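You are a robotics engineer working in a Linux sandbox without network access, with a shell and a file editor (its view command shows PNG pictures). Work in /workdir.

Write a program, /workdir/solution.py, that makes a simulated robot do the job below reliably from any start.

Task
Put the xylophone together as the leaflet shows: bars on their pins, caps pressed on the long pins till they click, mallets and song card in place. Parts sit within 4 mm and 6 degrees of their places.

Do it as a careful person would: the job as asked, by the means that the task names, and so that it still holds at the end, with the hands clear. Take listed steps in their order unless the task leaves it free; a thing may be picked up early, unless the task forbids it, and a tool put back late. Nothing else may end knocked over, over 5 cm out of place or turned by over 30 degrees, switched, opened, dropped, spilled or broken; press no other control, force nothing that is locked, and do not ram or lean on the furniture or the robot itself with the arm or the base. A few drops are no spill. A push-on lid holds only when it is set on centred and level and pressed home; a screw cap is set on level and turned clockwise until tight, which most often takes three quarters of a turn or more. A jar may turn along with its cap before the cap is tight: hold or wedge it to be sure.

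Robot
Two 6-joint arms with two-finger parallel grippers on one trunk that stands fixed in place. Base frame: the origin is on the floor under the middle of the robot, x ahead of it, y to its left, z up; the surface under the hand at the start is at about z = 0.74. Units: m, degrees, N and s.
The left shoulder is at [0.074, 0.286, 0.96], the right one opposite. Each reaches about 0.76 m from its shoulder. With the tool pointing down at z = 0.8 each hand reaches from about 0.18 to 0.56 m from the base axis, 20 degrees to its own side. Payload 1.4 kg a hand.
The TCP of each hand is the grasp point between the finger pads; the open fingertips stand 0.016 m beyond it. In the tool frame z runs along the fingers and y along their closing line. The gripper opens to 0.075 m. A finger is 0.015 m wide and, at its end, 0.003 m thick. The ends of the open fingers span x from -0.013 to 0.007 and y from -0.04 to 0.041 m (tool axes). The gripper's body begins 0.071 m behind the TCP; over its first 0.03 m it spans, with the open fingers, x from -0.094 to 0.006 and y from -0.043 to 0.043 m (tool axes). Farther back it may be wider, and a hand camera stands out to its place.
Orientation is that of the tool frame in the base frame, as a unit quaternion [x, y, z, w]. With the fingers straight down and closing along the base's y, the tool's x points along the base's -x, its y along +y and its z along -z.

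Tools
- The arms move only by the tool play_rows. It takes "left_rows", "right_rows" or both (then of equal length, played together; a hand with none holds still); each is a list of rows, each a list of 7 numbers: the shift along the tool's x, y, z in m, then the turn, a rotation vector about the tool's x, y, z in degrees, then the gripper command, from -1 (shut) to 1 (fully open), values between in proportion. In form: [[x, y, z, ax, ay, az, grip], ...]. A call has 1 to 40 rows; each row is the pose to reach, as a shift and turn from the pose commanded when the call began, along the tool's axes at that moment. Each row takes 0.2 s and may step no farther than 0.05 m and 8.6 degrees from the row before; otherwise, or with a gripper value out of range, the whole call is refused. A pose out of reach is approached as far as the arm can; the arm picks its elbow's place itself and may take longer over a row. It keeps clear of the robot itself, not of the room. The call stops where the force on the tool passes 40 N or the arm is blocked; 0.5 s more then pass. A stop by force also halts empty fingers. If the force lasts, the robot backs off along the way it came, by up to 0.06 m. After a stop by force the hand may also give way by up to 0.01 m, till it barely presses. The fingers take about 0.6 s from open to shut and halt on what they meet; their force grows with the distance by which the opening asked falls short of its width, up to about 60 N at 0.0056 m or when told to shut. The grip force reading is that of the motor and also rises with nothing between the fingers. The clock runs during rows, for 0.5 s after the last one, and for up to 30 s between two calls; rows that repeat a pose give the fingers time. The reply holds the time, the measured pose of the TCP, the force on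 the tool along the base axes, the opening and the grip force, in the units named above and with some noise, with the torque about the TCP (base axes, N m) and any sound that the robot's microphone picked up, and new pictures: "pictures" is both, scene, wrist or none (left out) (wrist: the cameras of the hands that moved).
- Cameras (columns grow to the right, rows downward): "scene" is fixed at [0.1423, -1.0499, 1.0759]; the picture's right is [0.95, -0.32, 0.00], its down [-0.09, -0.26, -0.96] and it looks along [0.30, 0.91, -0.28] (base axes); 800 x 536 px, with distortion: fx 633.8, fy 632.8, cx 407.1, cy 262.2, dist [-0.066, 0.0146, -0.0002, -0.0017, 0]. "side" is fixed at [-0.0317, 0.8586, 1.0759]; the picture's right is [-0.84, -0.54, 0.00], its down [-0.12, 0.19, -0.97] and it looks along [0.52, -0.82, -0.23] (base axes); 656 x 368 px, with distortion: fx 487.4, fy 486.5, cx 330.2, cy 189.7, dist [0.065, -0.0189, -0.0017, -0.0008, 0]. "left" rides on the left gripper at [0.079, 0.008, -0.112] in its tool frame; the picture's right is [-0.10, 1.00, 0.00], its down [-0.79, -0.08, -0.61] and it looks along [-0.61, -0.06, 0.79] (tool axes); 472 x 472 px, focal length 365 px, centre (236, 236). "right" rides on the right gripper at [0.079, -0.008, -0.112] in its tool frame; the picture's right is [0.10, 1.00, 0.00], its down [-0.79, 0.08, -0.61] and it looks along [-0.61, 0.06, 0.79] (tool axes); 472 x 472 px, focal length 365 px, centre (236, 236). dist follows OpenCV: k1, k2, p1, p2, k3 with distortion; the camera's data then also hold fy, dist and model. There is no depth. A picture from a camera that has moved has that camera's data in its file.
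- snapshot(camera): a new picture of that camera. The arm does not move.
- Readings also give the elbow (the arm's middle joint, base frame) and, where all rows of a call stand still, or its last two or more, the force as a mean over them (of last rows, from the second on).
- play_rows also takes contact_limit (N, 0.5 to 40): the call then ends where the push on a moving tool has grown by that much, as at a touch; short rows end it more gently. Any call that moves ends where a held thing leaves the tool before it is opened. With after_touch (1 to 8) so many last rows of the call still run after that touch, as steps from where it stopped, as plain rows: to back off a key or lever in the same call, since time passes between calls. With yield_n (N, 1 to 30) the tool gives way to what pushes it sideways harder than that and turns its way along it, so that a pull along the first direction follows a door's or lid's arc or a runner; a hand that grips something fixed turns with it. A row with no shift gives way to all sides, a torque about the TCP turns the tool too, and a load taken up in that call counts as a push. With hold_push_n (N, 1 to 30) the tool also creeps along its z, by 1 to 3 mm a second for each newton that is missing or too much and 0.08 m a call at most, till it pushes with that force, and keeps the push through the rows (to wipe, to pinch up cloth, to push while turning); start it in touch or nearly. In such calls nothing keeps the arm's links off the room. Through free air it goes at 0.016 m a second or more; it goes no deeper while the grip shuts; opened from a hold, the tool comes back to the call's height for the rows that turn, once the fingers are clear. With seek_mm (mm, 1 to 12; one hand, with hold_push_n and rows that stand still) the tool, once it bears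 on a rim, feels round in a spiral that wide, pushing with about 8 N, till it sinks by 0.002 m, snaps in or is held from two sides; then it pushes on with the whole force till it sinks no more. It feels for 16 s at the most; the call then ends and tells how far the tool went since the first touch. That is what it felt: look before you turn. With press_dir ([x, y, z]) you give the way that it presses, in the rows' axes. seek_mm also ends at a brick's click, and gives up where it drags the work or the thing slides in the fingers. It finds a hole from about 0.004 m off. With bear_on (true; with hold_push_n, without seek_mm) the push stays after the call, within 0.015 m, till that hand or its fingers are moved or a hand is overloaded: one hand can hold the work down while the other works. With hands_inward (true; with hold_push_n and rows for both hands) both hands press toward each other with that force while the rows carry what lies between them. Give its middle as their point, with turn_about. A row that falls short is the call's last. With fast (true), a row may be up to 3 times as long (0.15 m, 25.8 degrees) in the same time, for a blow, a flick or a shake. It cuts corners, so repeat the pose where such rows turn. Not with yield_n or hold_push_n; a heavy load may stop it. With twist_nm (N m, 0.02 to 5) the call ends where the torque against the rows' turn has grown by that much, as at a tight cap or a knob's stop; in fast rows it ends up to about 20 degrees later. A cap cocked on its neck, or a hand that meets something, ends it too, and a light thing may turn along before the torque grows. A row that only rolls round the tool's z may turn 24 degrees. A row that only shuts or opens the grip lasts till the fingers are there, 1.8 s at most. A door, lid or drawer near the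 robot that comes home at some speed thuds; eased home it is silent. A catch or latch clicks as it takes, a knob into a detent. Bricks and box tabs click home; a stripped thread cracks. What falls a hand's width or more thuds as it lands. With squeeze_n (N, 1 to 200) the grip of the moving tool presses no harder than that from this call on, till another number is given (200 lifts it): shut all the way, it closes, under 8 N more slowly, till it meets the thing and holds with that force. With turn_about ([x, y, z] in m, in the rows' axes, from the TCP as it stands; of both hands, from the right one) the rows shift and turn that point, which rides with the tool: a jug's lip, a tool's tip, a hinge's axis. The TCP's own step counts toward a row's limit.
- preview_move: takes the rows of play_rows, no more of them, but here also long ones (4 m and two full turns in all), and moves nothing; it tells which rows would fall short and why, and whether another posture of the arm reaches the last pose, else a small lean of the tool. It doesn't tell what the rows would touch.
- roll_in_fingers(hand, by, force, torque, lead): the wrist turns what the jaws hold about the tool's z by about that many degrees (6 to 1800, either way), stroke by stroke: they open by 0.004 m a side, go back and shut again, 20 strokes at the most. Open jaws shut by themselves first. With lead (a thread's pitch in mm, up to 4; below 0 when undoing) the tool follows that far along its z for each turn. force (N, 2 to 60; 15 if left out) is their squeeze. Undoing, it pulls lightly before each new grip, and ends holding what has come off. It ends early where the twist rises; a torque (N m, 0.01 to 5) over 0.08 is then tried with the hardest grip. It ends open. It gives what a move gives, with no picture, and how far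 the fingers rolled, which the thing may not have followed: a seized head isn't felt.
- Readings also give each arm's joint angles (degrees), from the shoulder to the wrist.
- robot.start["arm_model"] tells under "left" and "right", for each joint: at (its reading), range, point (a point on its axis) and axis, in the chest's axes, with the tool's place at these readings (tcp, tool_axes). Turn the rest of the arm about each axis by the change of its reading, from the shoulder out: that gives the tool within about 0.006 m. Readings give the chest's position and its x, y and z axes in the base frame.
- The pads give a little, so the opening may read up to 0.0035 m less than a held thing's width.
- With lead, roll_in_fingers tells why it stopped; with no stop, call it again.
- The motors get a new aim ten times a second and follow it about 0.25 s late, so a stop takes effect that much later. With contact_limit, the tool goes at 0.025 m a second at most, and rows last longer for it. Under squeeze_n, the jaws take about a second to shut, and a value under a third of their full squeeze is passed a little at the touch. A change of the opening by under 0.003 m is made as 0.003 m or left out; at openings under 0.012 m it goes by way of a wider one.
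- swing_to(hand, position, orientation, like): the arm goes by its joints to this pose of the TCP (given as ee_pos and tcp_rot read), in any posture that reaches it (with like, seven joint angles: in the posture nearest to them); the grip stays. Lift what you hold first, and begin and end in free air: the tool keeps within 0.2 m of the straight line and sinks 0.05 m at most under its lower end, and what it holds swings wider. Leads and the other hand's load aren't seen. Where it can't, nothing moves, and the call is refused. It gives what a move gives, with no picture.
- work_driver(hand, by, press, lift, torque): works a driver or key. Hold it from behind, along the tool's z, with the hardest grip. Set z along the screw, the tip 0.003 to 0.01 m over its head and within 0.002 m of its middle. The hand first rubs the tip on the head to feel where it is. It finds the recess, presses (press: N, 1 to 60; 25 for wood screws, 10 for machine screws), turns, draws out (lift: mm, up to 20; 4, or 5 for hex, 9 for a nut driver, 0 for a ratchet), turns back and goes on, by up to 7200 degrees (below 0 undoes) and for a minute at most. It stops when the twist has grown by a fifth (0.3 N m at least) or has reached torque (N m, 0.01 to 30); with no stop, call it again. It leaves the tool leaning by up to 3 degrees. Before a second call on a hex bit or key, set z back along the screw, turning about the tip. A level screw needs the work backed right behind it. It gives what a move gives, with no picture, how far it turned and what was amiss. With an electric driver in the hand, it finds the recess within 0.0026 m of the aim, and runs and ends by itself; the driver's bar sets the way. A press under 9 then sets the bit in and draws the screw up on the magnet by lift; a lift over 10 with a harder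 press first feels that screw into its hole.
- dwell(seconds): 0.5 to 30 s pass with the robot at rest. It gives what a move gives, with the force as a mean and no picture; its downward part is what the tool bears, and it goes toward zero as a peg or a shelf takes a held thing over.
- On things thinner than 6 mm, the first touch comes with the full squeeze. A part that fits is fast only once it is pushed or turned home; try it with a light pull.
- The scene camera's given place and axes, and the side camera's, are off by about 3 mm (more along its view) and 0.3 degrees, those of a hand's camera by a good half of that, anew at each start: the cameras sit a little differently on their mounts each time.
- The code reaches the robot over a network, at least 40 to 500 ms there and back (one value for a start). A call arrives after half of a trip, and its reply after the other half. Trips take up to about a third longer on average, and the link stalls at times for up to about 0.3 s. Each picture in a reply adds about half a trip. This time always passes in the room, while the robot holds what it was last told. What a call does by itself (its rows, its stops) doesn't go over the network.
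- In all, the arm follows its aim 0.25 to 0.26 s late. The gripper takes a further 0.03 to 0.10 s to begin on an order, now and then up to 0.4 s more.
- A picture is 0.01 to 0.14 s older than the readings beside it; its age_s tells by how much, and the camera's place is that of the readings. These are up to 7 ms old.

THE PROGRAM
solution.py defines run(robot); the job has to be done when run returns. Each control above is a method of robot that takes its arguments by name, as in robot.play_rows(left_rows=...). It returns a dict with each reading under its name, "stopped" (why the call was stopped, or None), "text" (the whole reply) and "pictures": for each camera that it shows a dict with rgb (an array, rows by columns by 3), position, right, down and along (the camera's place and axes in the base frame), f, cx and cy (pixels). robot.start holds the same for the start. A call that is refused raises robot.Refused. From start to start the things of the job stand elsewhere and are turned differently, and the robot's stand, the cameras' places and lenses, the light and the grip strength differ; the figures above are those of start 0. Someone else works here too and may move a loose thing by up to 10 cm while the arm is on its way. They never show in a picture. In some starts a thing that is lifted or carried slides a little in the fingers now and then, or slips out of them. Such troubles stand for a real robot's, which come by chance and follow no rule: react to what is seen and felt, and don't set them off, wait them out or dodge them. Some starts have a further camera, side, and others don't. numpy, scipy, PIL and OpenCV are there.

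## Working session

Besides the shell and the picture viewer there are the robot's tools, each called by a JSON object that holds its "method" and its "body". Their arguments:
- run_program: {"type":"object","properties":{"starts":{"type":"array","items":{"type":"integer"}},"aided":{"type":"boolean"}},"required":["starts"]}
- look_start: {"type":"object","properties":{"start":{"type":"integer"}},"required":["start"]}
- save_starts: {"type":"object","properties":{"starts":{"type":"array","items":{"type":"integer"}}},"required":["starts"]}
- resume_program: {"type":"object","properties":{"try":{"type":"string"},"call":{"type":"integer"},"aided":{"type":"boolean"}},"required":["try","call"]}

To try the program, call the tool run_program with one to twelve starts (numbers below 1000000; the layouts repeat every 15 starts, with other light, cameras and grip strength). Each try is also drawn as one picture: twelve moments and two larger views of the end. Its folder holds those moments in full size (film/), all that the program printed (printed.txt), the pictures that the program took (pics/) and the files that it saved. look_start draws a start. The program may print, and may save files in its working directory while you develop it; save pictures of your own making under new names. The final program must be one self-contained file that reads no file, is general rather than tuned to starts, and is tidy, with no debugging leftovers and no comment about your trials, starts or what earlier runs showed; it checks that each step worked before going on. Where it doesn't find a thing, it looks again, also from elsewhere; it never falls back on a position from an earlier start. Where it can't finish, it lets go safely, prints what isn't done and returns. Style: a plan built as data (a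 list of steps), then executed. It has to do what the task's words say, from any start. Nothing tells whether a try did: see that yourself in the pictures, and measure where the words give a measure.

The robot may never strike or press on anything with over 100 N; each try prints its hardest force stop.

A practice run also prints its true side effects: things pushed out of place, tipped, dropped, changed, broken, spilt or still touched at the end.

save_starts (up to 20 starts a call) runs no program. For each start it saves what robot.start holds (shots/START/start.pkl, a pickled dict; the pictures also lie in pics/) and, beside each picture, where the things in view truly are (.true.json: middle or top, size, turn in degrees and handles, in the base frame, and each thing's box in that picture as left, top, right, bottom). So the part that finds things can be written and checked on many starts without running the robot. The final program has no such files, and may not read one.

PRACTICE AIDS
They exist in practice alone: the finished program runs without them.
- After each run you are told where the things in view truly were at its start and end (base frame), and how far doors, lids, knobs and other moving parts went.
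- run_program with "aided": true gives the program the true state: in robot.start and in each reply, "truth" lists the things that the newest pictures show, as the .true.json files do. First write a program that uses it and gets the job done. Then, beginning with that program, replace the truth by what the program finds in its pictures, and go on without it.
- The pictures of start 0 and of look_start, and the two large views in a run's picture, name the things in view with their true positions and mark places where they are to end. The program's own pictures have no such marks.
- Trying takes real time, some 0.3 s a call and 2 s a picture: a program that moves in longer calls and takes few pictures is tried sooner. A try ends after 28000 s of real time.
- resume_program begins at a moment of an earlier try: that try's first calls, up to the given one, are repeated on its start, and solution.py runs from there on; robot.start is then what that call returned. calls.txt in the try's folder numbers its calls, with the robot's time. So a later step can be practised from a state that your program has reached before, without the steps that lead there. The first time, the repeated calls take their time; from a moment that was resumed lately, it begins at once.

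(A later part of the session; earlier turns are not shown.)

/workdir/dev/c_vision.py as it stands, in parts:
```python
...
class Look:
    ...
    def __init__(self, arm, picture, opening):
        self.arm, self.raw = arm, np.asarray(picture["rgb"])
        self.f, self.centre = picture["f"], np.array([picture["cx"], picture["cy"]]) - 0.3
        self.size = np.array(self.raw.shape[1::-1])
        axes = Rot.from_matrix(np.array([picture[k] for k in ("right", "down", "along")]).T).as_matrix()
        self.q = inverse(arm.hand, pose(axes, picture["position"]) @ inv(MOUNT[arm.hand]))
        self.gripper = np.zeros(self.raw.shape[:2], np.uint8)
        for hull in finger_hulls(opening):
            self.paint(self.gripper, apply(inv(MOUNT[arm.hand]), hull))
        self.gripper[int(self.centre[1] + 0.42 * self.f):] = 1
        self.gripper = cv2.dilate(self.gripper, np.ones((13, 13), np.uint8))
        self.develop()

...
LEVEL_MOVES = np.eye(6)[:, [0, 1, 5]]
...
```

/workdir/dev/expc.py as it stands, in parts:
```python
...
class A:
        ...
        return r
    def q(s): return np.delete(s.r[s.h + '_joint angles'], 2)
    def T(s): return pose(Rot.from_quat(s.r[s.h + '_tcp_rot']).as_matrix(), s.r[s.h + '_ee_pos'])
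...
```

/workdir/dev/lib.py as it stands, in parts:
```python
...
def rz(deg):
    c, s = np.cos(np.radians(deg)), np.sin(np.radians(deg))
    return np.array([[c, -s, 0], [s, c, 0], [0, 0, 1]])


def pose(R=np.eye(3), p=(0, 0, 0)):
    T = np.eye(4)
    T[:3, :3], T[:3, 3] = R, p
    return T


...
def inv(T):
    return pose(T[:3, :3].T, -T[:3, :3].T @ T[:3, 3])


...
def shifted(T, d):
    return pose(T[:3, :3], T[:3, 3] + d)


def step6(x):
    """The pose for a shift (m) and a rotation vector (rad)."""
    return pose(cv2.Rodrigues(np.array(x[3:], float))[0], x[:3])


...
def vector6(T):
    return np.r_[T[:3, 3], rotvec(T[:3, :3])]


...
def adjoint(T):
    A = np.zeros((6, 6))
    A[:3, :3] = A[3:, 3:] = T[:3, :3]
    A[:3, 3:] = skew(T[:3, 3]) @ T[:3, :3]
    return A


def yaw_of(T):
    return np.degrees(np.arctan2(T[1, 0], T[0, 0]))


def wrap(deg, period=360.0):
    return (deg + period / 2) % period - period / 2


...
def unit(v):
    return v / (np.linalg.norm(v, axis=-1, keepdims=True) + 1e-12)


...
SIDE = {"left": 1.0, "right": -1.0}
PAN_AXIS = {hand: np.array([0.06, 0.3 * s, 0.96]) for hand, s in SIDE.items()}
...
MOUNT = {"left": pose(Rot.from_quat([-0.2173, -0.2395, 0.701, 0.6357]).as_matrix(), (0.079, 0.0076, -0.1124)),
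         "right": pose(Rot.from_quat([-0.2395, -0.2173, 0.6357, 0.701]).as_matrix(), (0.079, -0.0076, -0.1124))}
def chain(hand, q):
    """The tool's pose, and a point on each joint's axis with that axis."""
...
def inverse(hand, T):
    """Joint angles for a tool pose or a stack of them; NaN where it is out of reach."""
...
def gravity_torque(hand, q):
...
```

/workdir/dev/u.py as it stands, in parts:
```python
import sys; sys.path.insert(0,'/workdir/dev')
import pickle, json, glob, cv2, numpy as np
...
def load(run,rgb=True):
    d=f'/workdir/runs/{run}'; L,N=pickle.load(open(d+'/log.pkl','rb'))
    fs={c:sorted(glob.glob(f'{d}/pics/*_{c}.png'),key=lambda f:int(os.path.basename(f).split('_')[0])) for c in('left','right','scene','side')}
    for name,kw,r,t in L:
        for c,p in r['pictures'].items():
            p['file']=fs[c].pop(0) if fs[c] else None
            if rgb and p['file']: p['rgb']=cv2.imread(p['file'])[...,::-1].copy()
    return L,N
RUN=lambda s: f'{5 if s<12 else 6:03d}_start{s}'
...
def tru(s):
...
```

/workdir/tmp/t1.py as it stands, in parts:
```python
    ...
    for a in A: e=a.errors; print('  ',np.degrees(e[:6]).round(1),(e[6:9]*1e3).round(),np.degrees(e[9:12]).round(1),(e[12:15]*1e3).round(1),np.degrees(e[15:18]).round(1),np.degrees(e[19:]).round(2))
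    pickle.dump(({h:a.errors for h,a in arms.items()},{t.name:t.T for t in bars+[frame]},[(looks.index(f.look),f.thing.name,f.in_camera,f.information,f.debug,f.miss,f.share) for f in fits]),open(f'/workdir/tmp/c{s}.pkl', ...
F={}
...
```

View /workdir/tmp/a.png

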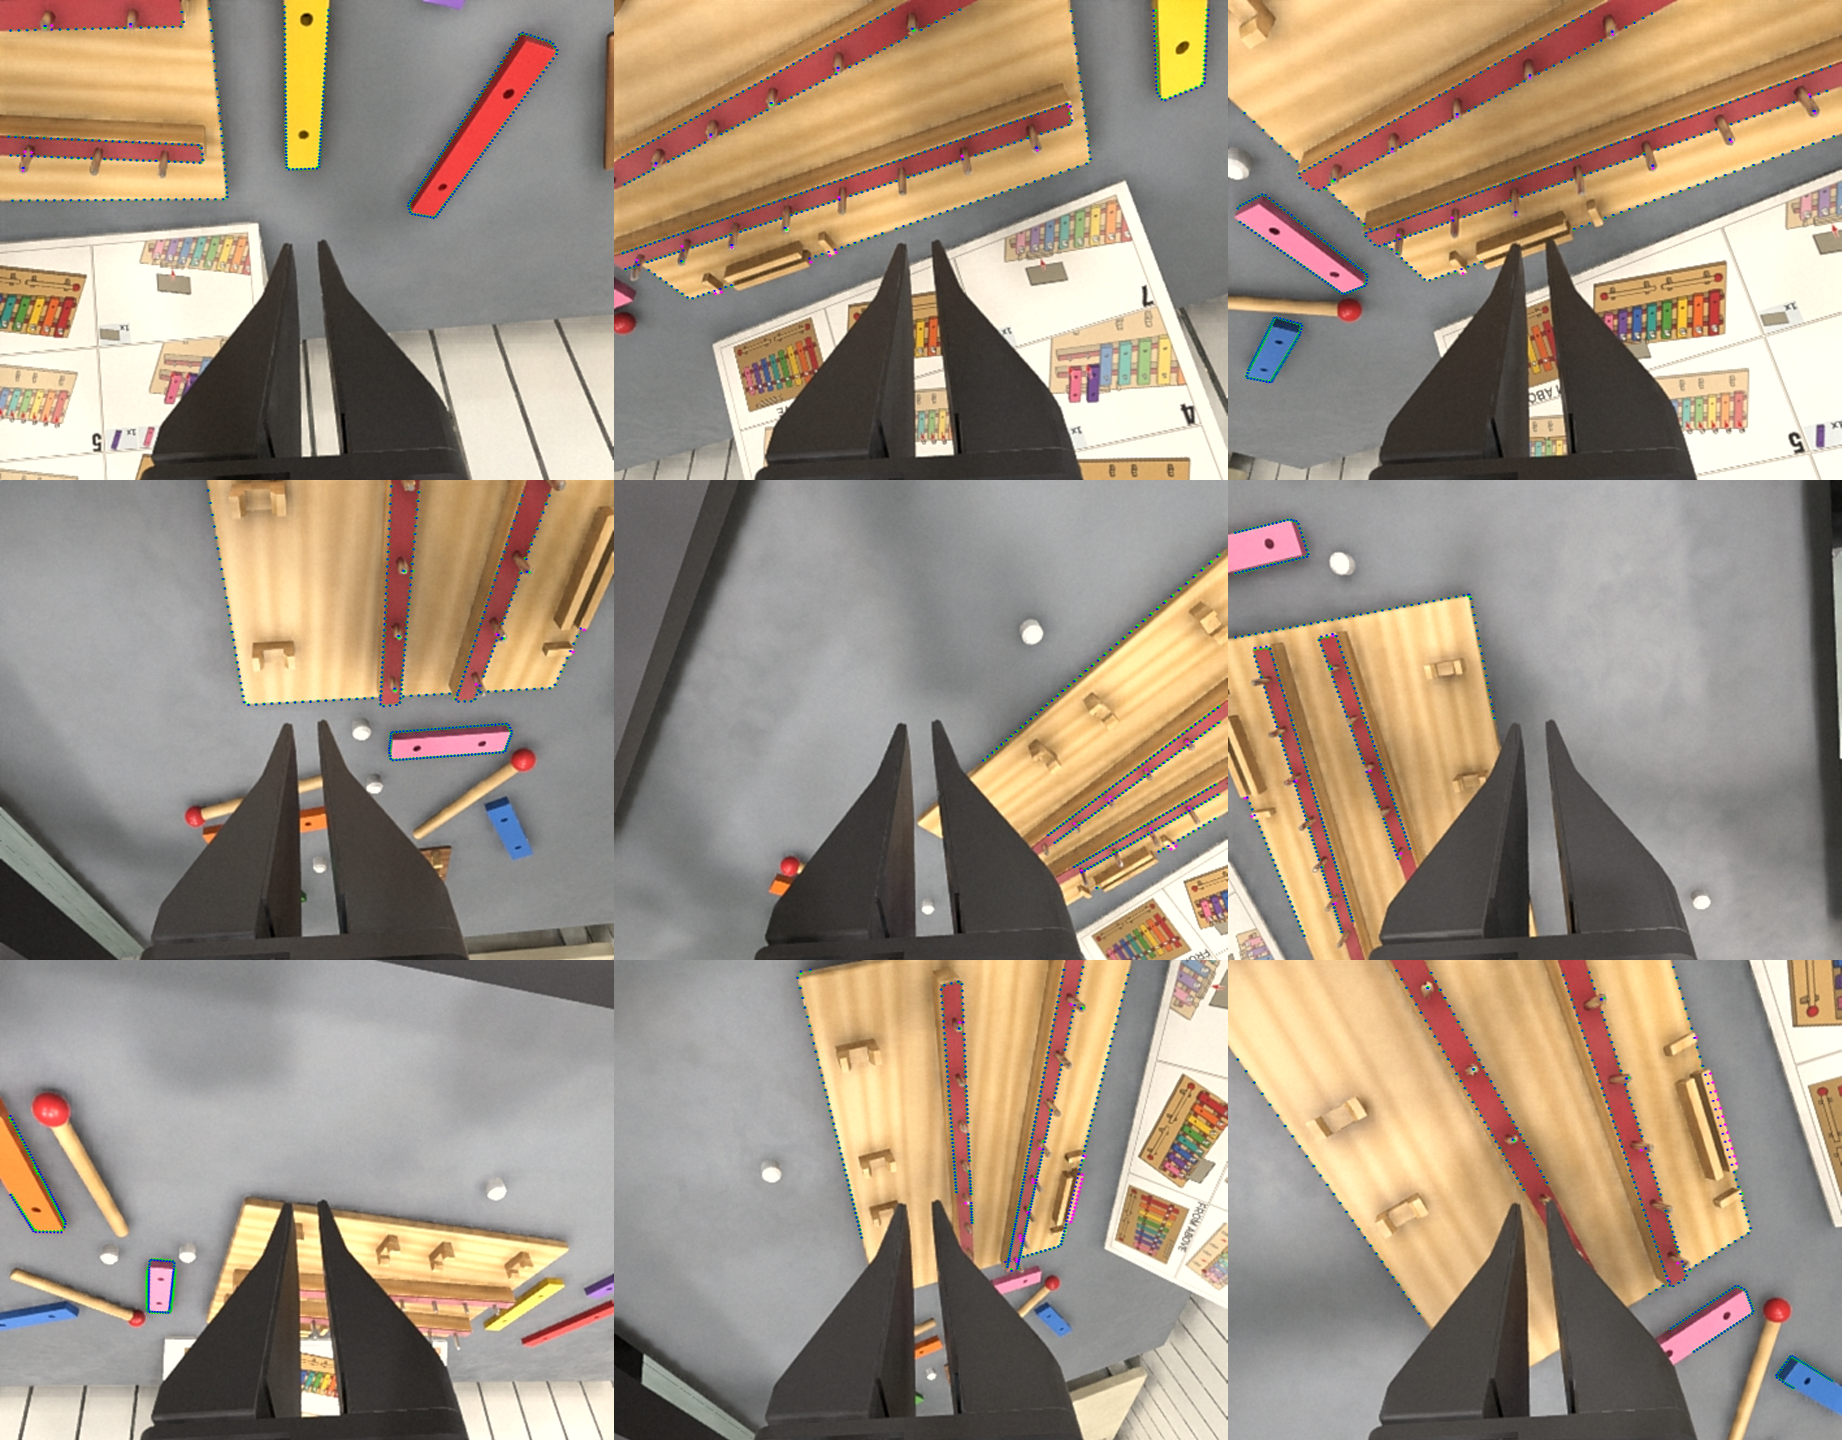

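```bash
cd /workdir && export OMP_NUM_THREADS=1 OPENBLAS_NUM_THREADS=1; (python3 tmp/t1.py 1 2 3 4 5 7 8 > tmp/o1.txt &  python3 tmp/t1.py 9 10 11 12 13 14 > tmp/o2.txt; wait); cat tmp/o1.txt tmp/o2.txt | awk 'NR%7!=3 && NR%7!=4'
```

```text
1 boot [12, 7] miss [3. 5.] err [18.3  9.1  0.7] 1.3
  scores [0.71 0.74 0.88 0.76 0.63 0.77 0.86 0.88 0.76] err [16. 10.  2.] 9.7
   68 miss [ 2.  7. 22.] err [16.3  6.4  1.2] 11.7
   [ 0.8  0.1 -0.1 -3.1  0.4 -1.1] [-2.  2.  1.] [ 0.1 -0.4 -0.1] [ 1.1 -0.7 -0.3] [0.  0.1 0. ] [ 0.03  0.    0.59  1.15 -0.27]
   [-1.1  1.2 -0.2 -1.  -1.2  2.8] [ 2. -2.  4.] [-0.1 -0.6 -0.1] [-0.1  2.8  3.4] [-0.2 -0.   0. ] [-0.    0.11  0.27  1.6  -0.44]
2 boot [9, 17] miss [ 3. 11.] err [17.9 11.5  1.5] 1.2
  scores [0.76 0.72 0.88 0.79 0.75 0.89 0.8  0.81 0.76] err [18. 16.  4.] 8.6
   68 miss [ 3. 10. 26.] err [15.2 14.1  1.6] 10.6
   [-0.6  0.   0.5 -1.9  1.1  0.2] [1. 3. 2.] [ 0.1 -0.6  0.1] [ 0.1  0.6 -1.3] [-0.1  0.   0. ] [ 0.04  0.18 -0.01  1.51  0.24]
   [ 0.4  1.1 -0.1 -3.7 -1.9  3.6] [-1. -3.  6.] [-0.3 -0.9  0. ] [-0.8 -2.1 -0.7] [0.1 0.1 0.1] [0.02 0.05 0.07 1.45 0.33]
3 boot [12, 13] miss [  2. 112.] err [3.7 6.5 0.9] 1.1
  scores [0.77 0.73 0.67 0.88 0.82 0.67 0.68 0.74 0.81] err [6. 9. 3.] 8.4
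   68 miss [ 3.  8. 17.] err [6.2 5.  0.9] 10.4
   [ 0.2  0.6  0.4  0.5  1.6 -1.3] [ 1. -3.  1.] [ 0.  -0.7 -0. ] [-0.9 -0.8 -0.4] [-0.  -0.1  0. ] [0.02 0.02 0.59 1.27 0.45]
   [ 1.2  0.   1.  -1.4  3.2 -0.1] [-1.  3.  0.] [-0.1 -0.7  0.1] [-0.9  1.2 -1. ] [ 0. -0.  0.] [ 0.06  0.02 -0.73  1.1  -0.42]
4 boot [20, 9] miss [  5. 176.] err [13.2 10.9  1.9] 1.3
  scores [0.68 0.84 0.78 0.83 0.74 0.85 0.74 0.88 0.66] err [14. 11.  4.] 9.0
   79 miss [ 3. 12. 22.] err [16.6 14.4  2.1] 11.0
   [ 1.5  0.2 -0.8 -0.   1.1 -5.6] [-3. -3. -1.] [ 0.  -0.  -0.2] [0.2 1.9 1. ] [0.1 0.  0.1] [0.01 0.2  0.46 0.96 0.2 ]
   [-1.2  1.   2.3  2.9  0.8 -1.7] [3. 3. 4.] [ 0.7 -1.3 -0.1] [-0.3 -2.  -5.5] [ 0.1 -0.   0. ] [ 0.05 -0.1   0.51  2.5  -0.35]
5 boot [6, 11] miss [1. 6.] err [3.1 3.3 1.1] 1.1
  scores [0.67 0.81 0.89 0.75 0.86 0.88 0.71 0.84 0.72] err [2. 6. 3.] 9.1
   72 miss [ 2.  9. 21.] err [5.4 2.7 0.8] 11.5
   [ 0.  -0.1  0.3  0.7  0.7  1.7] [ 0.  1. -2.] [ 0.2 -0.7 -0. ] [-1.6 -1.2 -0.4] [-0.   0.1  0.2] [0.04 0.06 0.54 0.78 0.23]
   [ 0.1  0.9  0.4 -0.2  0.2  1.9] [-0. -1.  5.] [-0.2 -0.8  0. ] [ 0.7 -0.8  3. ] [ 0.1  0.  -0. ] [ 0.01  0.11  0.4   1.69 -0.36]
7 boot [8, 10] miss [2. 5.] err [ 5.3 12.8  0.9] 1.2
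  scores [0.68 0.8  0.74 0.8  0.76 0.73 0.81 0.88 0.65] err [ 7. 13.  4.] 9.1
   74 miss [ 3.  9. 26.] err [6.5 5.9 0.8] 11.3
   [ 0.5  0.5 -0.2 -0.1  0.2 -0.7] [-1. -2. -0.] [ 0.1 -0.7 -0.1] [-1.5 -2.3  0.4] [-0.   0.1  0.2] [ 0.03  0.17 -0.06  0.96  0.43]
   [-0.2  0.7  0.7  0.5  1.4 -3.1] [1. 2. 5.] [-0.2 -0.9 -0. ] [-0.  -0.1  1.5] [0.1 0.1 0. ] [ 0.02  0.11  0.2   1.26 -0.44]
8 boot [13, 15] miss [  2. 148.] err [10.6  8.2  0.8] 1.2
  scores [0.72 0.83 0.68 0.78 0.79 0.83 0.78 0.88 0.74] err [13.  8.  4.] 8.5
   91 miss [ 3. 10. 31.] err [13.9  3.2  1. ] 10.8
   [ 0.5  0.1  0.4  1.8  0.4 -4.3] [-1. -2. -1.] [ 0.1 -0.7 -0.1] [-0.9 -0.5  0.8] [0.2 0.  0.1] [0.04 0.07 0.32 1.48 0.06]
   [-0.3  1.2  0.6  3.1  0.8  0. ] [1. 2. 1.] [-0.  -0.8 -0. ] [-0.2 -0.3  0.1] [-0.1 -0.  -0. ] [ 0.01 -0.01  0.64  1.57 -0.86]
9 boot [12, 16] miss [ 2. 17.] err [12.  12.3  1.3] 1.4
  scores [0.78 0.88 0.43 0.8  0.75 0.6  0.59 0.82 0.76] err [16. 12.  4.] 9.8
   80 miss [ 3.  9. 32.] err [9.3 7.8 1.1] 12.1
   [ 0.2  0.3 -0.  -1.9 -2.2 -0.1] [-0.  4.  1.] [ 0.3 -0.9 -0. ] [1.7 0.9 2.8] [-0.   0.1 -0. ] [ 0.05  0.13  0.04  1.15 -0.  ]
   [-0.1  0.5  1.8 -1.3  0.2  1.6] [ 0. -4.  5.] [-0.2 -1.3 -0. ] [-0.6 -0.5 -2.2] [ 0.1 -0.   0. ] [ 0.05 -0.06  0.32  1.48  0.42]
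10 boot [9, 14] miss [ 3. 14.] err [4.6 5.8 0.8] 1.3
  scores [0.68 0.74 0.86 0.82 0.86 0.81 0.72 0.81 0.78] err [6. 8. 4.] 8.7
   67 miss [ 4. 10. 23.] err [7.3 3.8 0.8] 10.7
   [ 0.2 -0.1  0.2 -2.3 -0.3 -0.3] [-1.  0.  2.] [ 0.2 -0.4 -0. ] [ 1.3 -0.7  0.4] [ 0.   0.1 -0. ] [0.04 0.14 0.02 1.38 0.13]
   [-0.6  0.4  1.1 -1.2 -1.  -0.8] [ 1. -0.  6.] [-0.3 -0.5 -0.1] [-0.1  0.1  2.2] [0. 0. 0.] [0.03 0.   0.09 0.8  0.18]
11 boot [10, 12] miss [  2. 298.] err [22.6 21.7  2.2] 1.1
  scores [0.74 0.92 0.77 0.82 0.64 0.79 0.8  0.87 0.74] err [22. 22.  5.] 8.4
   86 miss [ 2. 10. 37.] err [20.9 21.8  2.5] 10.7
   [ 1.9  0.4  0.9 -3.8  0.6  0.4] [-3.  2.  0.] [ 0.1 -1.2 -0.2] [ 0.9 -1.1 -0.7] [-0.1  0.1 -0. ] [ 0.03 -0.03  0.74  1.27  0.09]
   [-1.   0.6  0.9  2.3  1.5  3. ] [ 3. -2.  1.] [-0.  -0.6 -0.1] [-0.2  1.   0.2] [-0.1  0.1  0.1] [ 0.01 -0.03  0.55  1.33  0.38]
12 boot [4, 13] miss [2. 8.] err [12.9  9.7  1.6] 1.1
  scores [0.71 0.83 0.85 0.8  0.82 0.88 0.83 0.81 0.78] err [12. 12.  3.] 8.9
   80 miss [ 2. 10. 26.] err [10.8  8.1  1.6] 11.2
   [-0.8 -0.4  0.3 -0.6 -0.1  1.9] [2. 2. 0.] [ 0.2 -0.1  0.1] [ 0.3 -0.2 -0.6] [-0.1  0.1  0.1] [0.04 0.13 0.18 1.3  0.07]
   [ 0.9  0.1  0.5 -2.8  0.1  2.7] [-2. -2.  1.] [-0.1 -0.9  0.1] [ 0.6  0.5 -0.8] [ 0.1  0.  -0. ] [0.04 0.01 0.12 1.73 0.21]
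13 boot [5, 5] miss [1. 3.] err [12.9 19.8  1.4] 1.0
  scores [0.68 0.77 0.55 0.79 0.51 0.8  0.67 0.72 0.9 ] err [13. 15.  7.] 8.3
   78 miss [ 3. 11. 42.] err [17.9 13.6  1.7] 10.4
   [ 1.2  1.1  0.3 -1.  -0.5  1.3] [-2.  1.  5.] [ 0.  -0.8 -0.1] [ 0.5 -1.4  0.9] [0.1 0.2 0.1] [ 0.02 -0.01  0.53  1.9   0.15]
   [-0.9  1.  -0.6  4.3  1.3 -0.2] [ 2. -1. -3.] [ 0.  -0.8 -0.1] [ 3.2 -1.7  2.8] [ 0.  -0.  -0.2] [0.02 0.03 0.58 0.88 0.16]
14 boot [9, 16] miss [2. 6.] err [23.8  5.8  1.2] 1.2
  scores [0.75 0.9  0.82 0.85 0.8  0.85 0.74 0.75 0.73] err [21.  8.  3.] 8.7
   65 miss [ 2.  9. 18.] err [24.2  7.9  1.6] 10.8
   [-1.1  0.9  0.  -1.1 -1.9 -0.3] [2. 3. 2.] [ 0.2 -0.6  0.1] [-0.4 -0.5  0.3] [-0.3 -0.1 -0. ] [ 0.02 -0.07  0.37  2.02  0.12]
   [ 1.   0.4  0.7 -5.2  1.1  3.8] [-2. -3.  2.] [-0.1 -0.7  0.1] [0.8 0.3 0.2] [-0.1 -0.1 -0.1] [ 0.03 -0.04  0.37  1.5  -0.47]
```

```bash
cd /workdir && cat > tmp/t2.py <<'E'
import sys,time; sys.path.insert(0,'/workdir/dev')
from u import *; from lib import *; import lib
D=[]
for s in range(15):
    err,Ts,F=pickle.load(open(f'/workdir/tmp/c{s}.pkl','rb')); L,N=load(RUN(s),False); V=[]; prev={}
    for n,k,r,t in L:
        for h in SIDE:
            if n!='start' and h in r['pictures']:
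                p=r['pictures'][h]; C=pose(Rot.from_matrix(np.array([p[k] for k in ('right','down','along')]).T).as_matrix(),p['position']); q=inverse(h,C@inv(MOUNT[h]))
                V.append((h,q,np.tanh((q-prev[h])/2)))
            prev[h]=np.delete(r[h+'_joint angles'],2)
    TT=tru(s); T0={}
    for n,T in Ts.items(): T0[n]=TT[n] if abs(wrap(yaw_of(T)-yaw_of(TT[n])))<90 else TT[n]@pose(rz(180))
    D.append((V,T0,[(i,n,Z,I) for i,n,Z,I,*_ in F]))
d=np.radians
G=dict(off=(6,d(3.)),bs=(3,.01),br=(3,d(1)),ms=(3,.002),mr=(3,d(.3)),sag=(6,d(np.array([.01,.15,.3,1,1,1]))),lash=(6,d(.3)),gain=(6,d(1.)),bsag=(2,d(.1)),sin=(12,d(.5)),link=(4,.002))
def cam(h,q,sg,x):
    t=gravity_torque(h,q); foot=pose(p=PAN_AXIS[h]); qq=np.radians(q)
    f=[np.ones(6),t,sg,(q-[0,25,80,65,90,0])/57]
    b=q+np.degrees(x['off']+x['sag']*t+x['lash']*sg+x['gain']*f[3]+x['sin'][:6]*np.sin(2*qq)+x['sin'][6:]*np.cos(2*qq))
    T,p,a=chain(h,b); B=foot@step6(np.r_[x['bs'],x['br']+x['bsag'][0]*t[1]*a[1]])@inv(foot)
    dirs=np.array([unit(p[2]-p[1]),unit(p[3]-p[2]),unit(p[4]-p[3]),a[1]])
    C=B@shifted(T,x['link']@dirs)@MOUNT[h]@step6(np.r_[x['ms'],x['mr']]); J=adjoint(B)@np.r_[np.cross(p,a).T,a.T]; AB=adjoint(foot); AC=adjoint(C)
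    return C,dict(off=J,bs=AB[:,:3],br=AB[:,3:],ms=AC[:,:3],mr=AC[:,3:],sag=J*t,lash=J*sg,gain=J*f[3],bsag=np.c_[AB[:,3:]@a[1]*t[1],np.zeros(6)],sin=np.c_[J*np.sin(2*qq),J*np.cos(2*qq)],link=np.r_[dirs.T,np.zeros((3,4))])
def solve(V,T0,F,use,noise):
    names=list(T0); n=sum(G[g][0] for g in use); X={h:{g:np.zeros(G[g][0]) for g in G} for h in SIDE}; Ts=dict(T0); N=2*n+3*len(names)
    pr=np.r_[np.tile(np.concatenate([np.ones(G[g][0])*G[g][1] for g in use]),2),np.tile([.0003,.0003,d(.3)],len(names))]**-2
    W=[np.linalg.solve(np.eye(6)+I@adjoint(inv(Z))@noise@adjoint(inv(Z)).T,I) for i,nm,Z,I in F]
    for it,sc in enumerate([1e5,1e3,100,30,30]):
        x=np.r_[np.concatenate([X[h][g] for h in SIDE for g in use]),np.concatenate([vector6(inv(T0[k])@Ts[k])[[0,1,5]] for k in names])]
        H=np.diag(pr); g=pr*x; C=[cam(h,q,sg,X[h]) for h,q,sg in V]; cost=x@g; E=[]
        for (i,nm,Z,I),w in zip(F,W):
            e=vector6(inv(C[i][0]@Z)@Ts[nm]); J=np.zeros((6,N)); J[:,n*(V[i][0]=='right'):][:,:n]=-adjoint(inv(Ts[nm]))@np.hstack([C[i][1][k] for k in use]); J[:,2*n+3*names.index(nm):][:,:3]=LEVEL_MOVES
            m=e@w@e; cost+=sc*np.log1p(m/sc); w=w/(1+m/sc); H+=J.T@w@J; g+=J.T@w@e
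            if nm=='frame' and np.linalg.eigvalsh(I)[0]>1e5: E.append(adjoint(inv(MOUNT[V[i][0]]@Z)[None][0]).dot(0) if 0 else vector6(MOUNT[V[i][0]]@Z@step6(e)@inv(MOUNT[V[i][0]]@Z)))
        mv=-np.linalg.solve(H,g); k=0
        for h in SIDE:
            for gg in use: X[h][gg]=X[h][gg]+mv[k:k+G[gg][0]]; k+=G[gg][0]
        for j,nm in enumerate(names): Ts[nm]=Ts[nm]@step6(LEVEL_MOVES@mv[2*n+3*j:][:3])
    return cost,cost+np.linalg.slogdet(H)[1]-np.log(pr).sum(),X,E
noise=np.diag(np.r_[[0.0003]*3,d([0.08]*3)]**2)
for use in [u.split(',') for u in sys.argv[1:]]:
    R=[solve(*x,use,noise) for x in D]; E=np.array([e for r in R for e in r[3]])
    print(use,'cost',round(np.mean([r[0] for r in R])),'evid',round(np.mean([r[1] for r in R])),'res',(E[:,:3].std(0)*1e3).round(2),np.degrees(E[:,3:].std(0)).round(2))
    if use is not None and len(sys.argv)<4:
        for g in use:
            for h in SIDE:
                a=np.array([r[2][h][g] for r in R])*(1e3 if g in('bs','ms','link') else 57.3); print('   ',g,h[0],a.mean(0).round(2),a.std(0).round(2))
E
export OMP_NUM_THREADS=1 OPENBLAS_NUM_THREADS=1; b=off,ms,mr,sag; python3 tmp/t2.py $b $b,br $b,bs $b,bs,br $b,lash $b,gain $b,bsag $b,sin $b,link $b,lash,gain $b,lash,sin $b,lash,br,bs; python3 tmp/t2.py $b,lash,gain,br,bs
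```

```text
['off', 'ms', 'mr', 'sag'] cost 1381 evid 1579 res [1.93 1.87 1.24] [0.31 0.35 0.22]
['off', 'ms', 'mr', 'sag', 'br'] cost 936 evid 1162 res [1.89 1.67 1.09] [0.34 0.3  0.21]
['off', 'ms', 'mr', 'sag', 'bs'] cost 763 evid 1001 res [1.22 1.26 1.01] [0.31 0.33 0.2 ]
['off', 'ms', 'mr', 'sag', 'bs', 'br'] cost 554 evid 817 res [0.9  0.98 0.98] [0.17 0.14 0.18]
['off', 'ms', 'mr', 'sag', 'lash'] cost 1189 evid 1447 res [1.95 1.68 1.14] [0.31 0.34 0.22]
['off', 'ms', 'mr', 'sag', 'gain'] cost 995 evid 1245 res [1.48 1.43 1.12] [0.32 0.34 0.27]
['off', 'ms', 'mr', 'sag', 'bsag'] cost 1380 evid 1579 res [1.93 1.87 1.24] [0.31 0.35 0.22]
['off', 'ms', 'mr', 'sag', 'sin'] cost 946 evid 1224 res [1.47 1.36 1.08] [0.31 0.34 0.23]
['off', 'ms', 'mr', 'sag', 'link'] cost 1260 evid 1477 res [1.51 1.69 1.28] [0.28 0.28 0.22]
['off', 'ms', 'mr', 'sag', 'lash', 'gain'] cost 837 evid 1146 res [1.31 1.35 1.02] [0.31 0.31 0.23]
['off', 'ms', 'mr', 'sag', 'lash', 'sin'] cost 770 evid 1107 res [1.29 1.27 0.98] [0.29 0.29 0.2 ]
['off', 'ms', 'mr', 'sag', 'lash', 'br', 'bs'] cost 354 evid 681 res [0.7  0.91 0.87] [0.16 0.12 0.13]
['off', 'ms', 'mr', 'sag', 'lash', 'gain', 'br', 'bs'] cost 334 evid 705 res [0.67 0.93 0.78] [0.16 0.12 0.12]
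    off l [ 0.12 -0.37 -0.08 -0.38  0.19 -0.51] [0.25 0.61 0.87 1.53 1.15 2.17]
    off r [0.21 0.28 1.16 0.28 0.57 1.02] [0.4  0.54 0.89 2.67 1.22 1.98]
    ms l [-0.08  0.33 -0.58] [1.06 0.99 1.36]
    ms r [ 0.14  0.59 -1.15] [1.03 1.56 2.03]
    mr l [-0.08  0.06  0.06] [0.11 0.08 0.08]
    mr r [-0.07 -0.    0.  ] [0.14 0.06 0.09]
    sag l [ 0.    0.11  0.05  0.27 -0.19 -0.11] [0.   0.05 0.16 0.33 0.44 0.22]
    sag r [ 0.    0.04 -0.1   0.27 -0.05 -0.34] [0.   0.04 0.13 0.4  0.26 0.26]
    lash l [-0.09 -0.07 -0.02 -0.05 -0.17 -0.12] [0.04 0.02 0.02 0.03 0.03 0.04]
    lash r [-0.08 -0.07 -0.02 -0.07 -0.2  -0.13] [0.06 0.05 0.05 0.06 0.05 0.04]
    gain l [ 0.06 -0.17  0.27  0.25 -0.19 -0.01] [0.11 0.37 0.17 0.26 0.22 0.03]
    gain r [ 0.07  0.15  0.02  0.07 -0.01  0.01] [0.07 0.31 0.19 0.42 0.35 0.04]
    br l [ 0.09 -0.79 -0.01] [0.12 0.3  0.03]
    br r [-0.03 -0.98  0.02] [0.21 0.28 0.04]
    bs l [-1.26 -0.19 -3.01] [6.24 2.7  2.29]
    bs r [ 3.77 -0.28 -2.53] [11.27  2.37  4.05]
```

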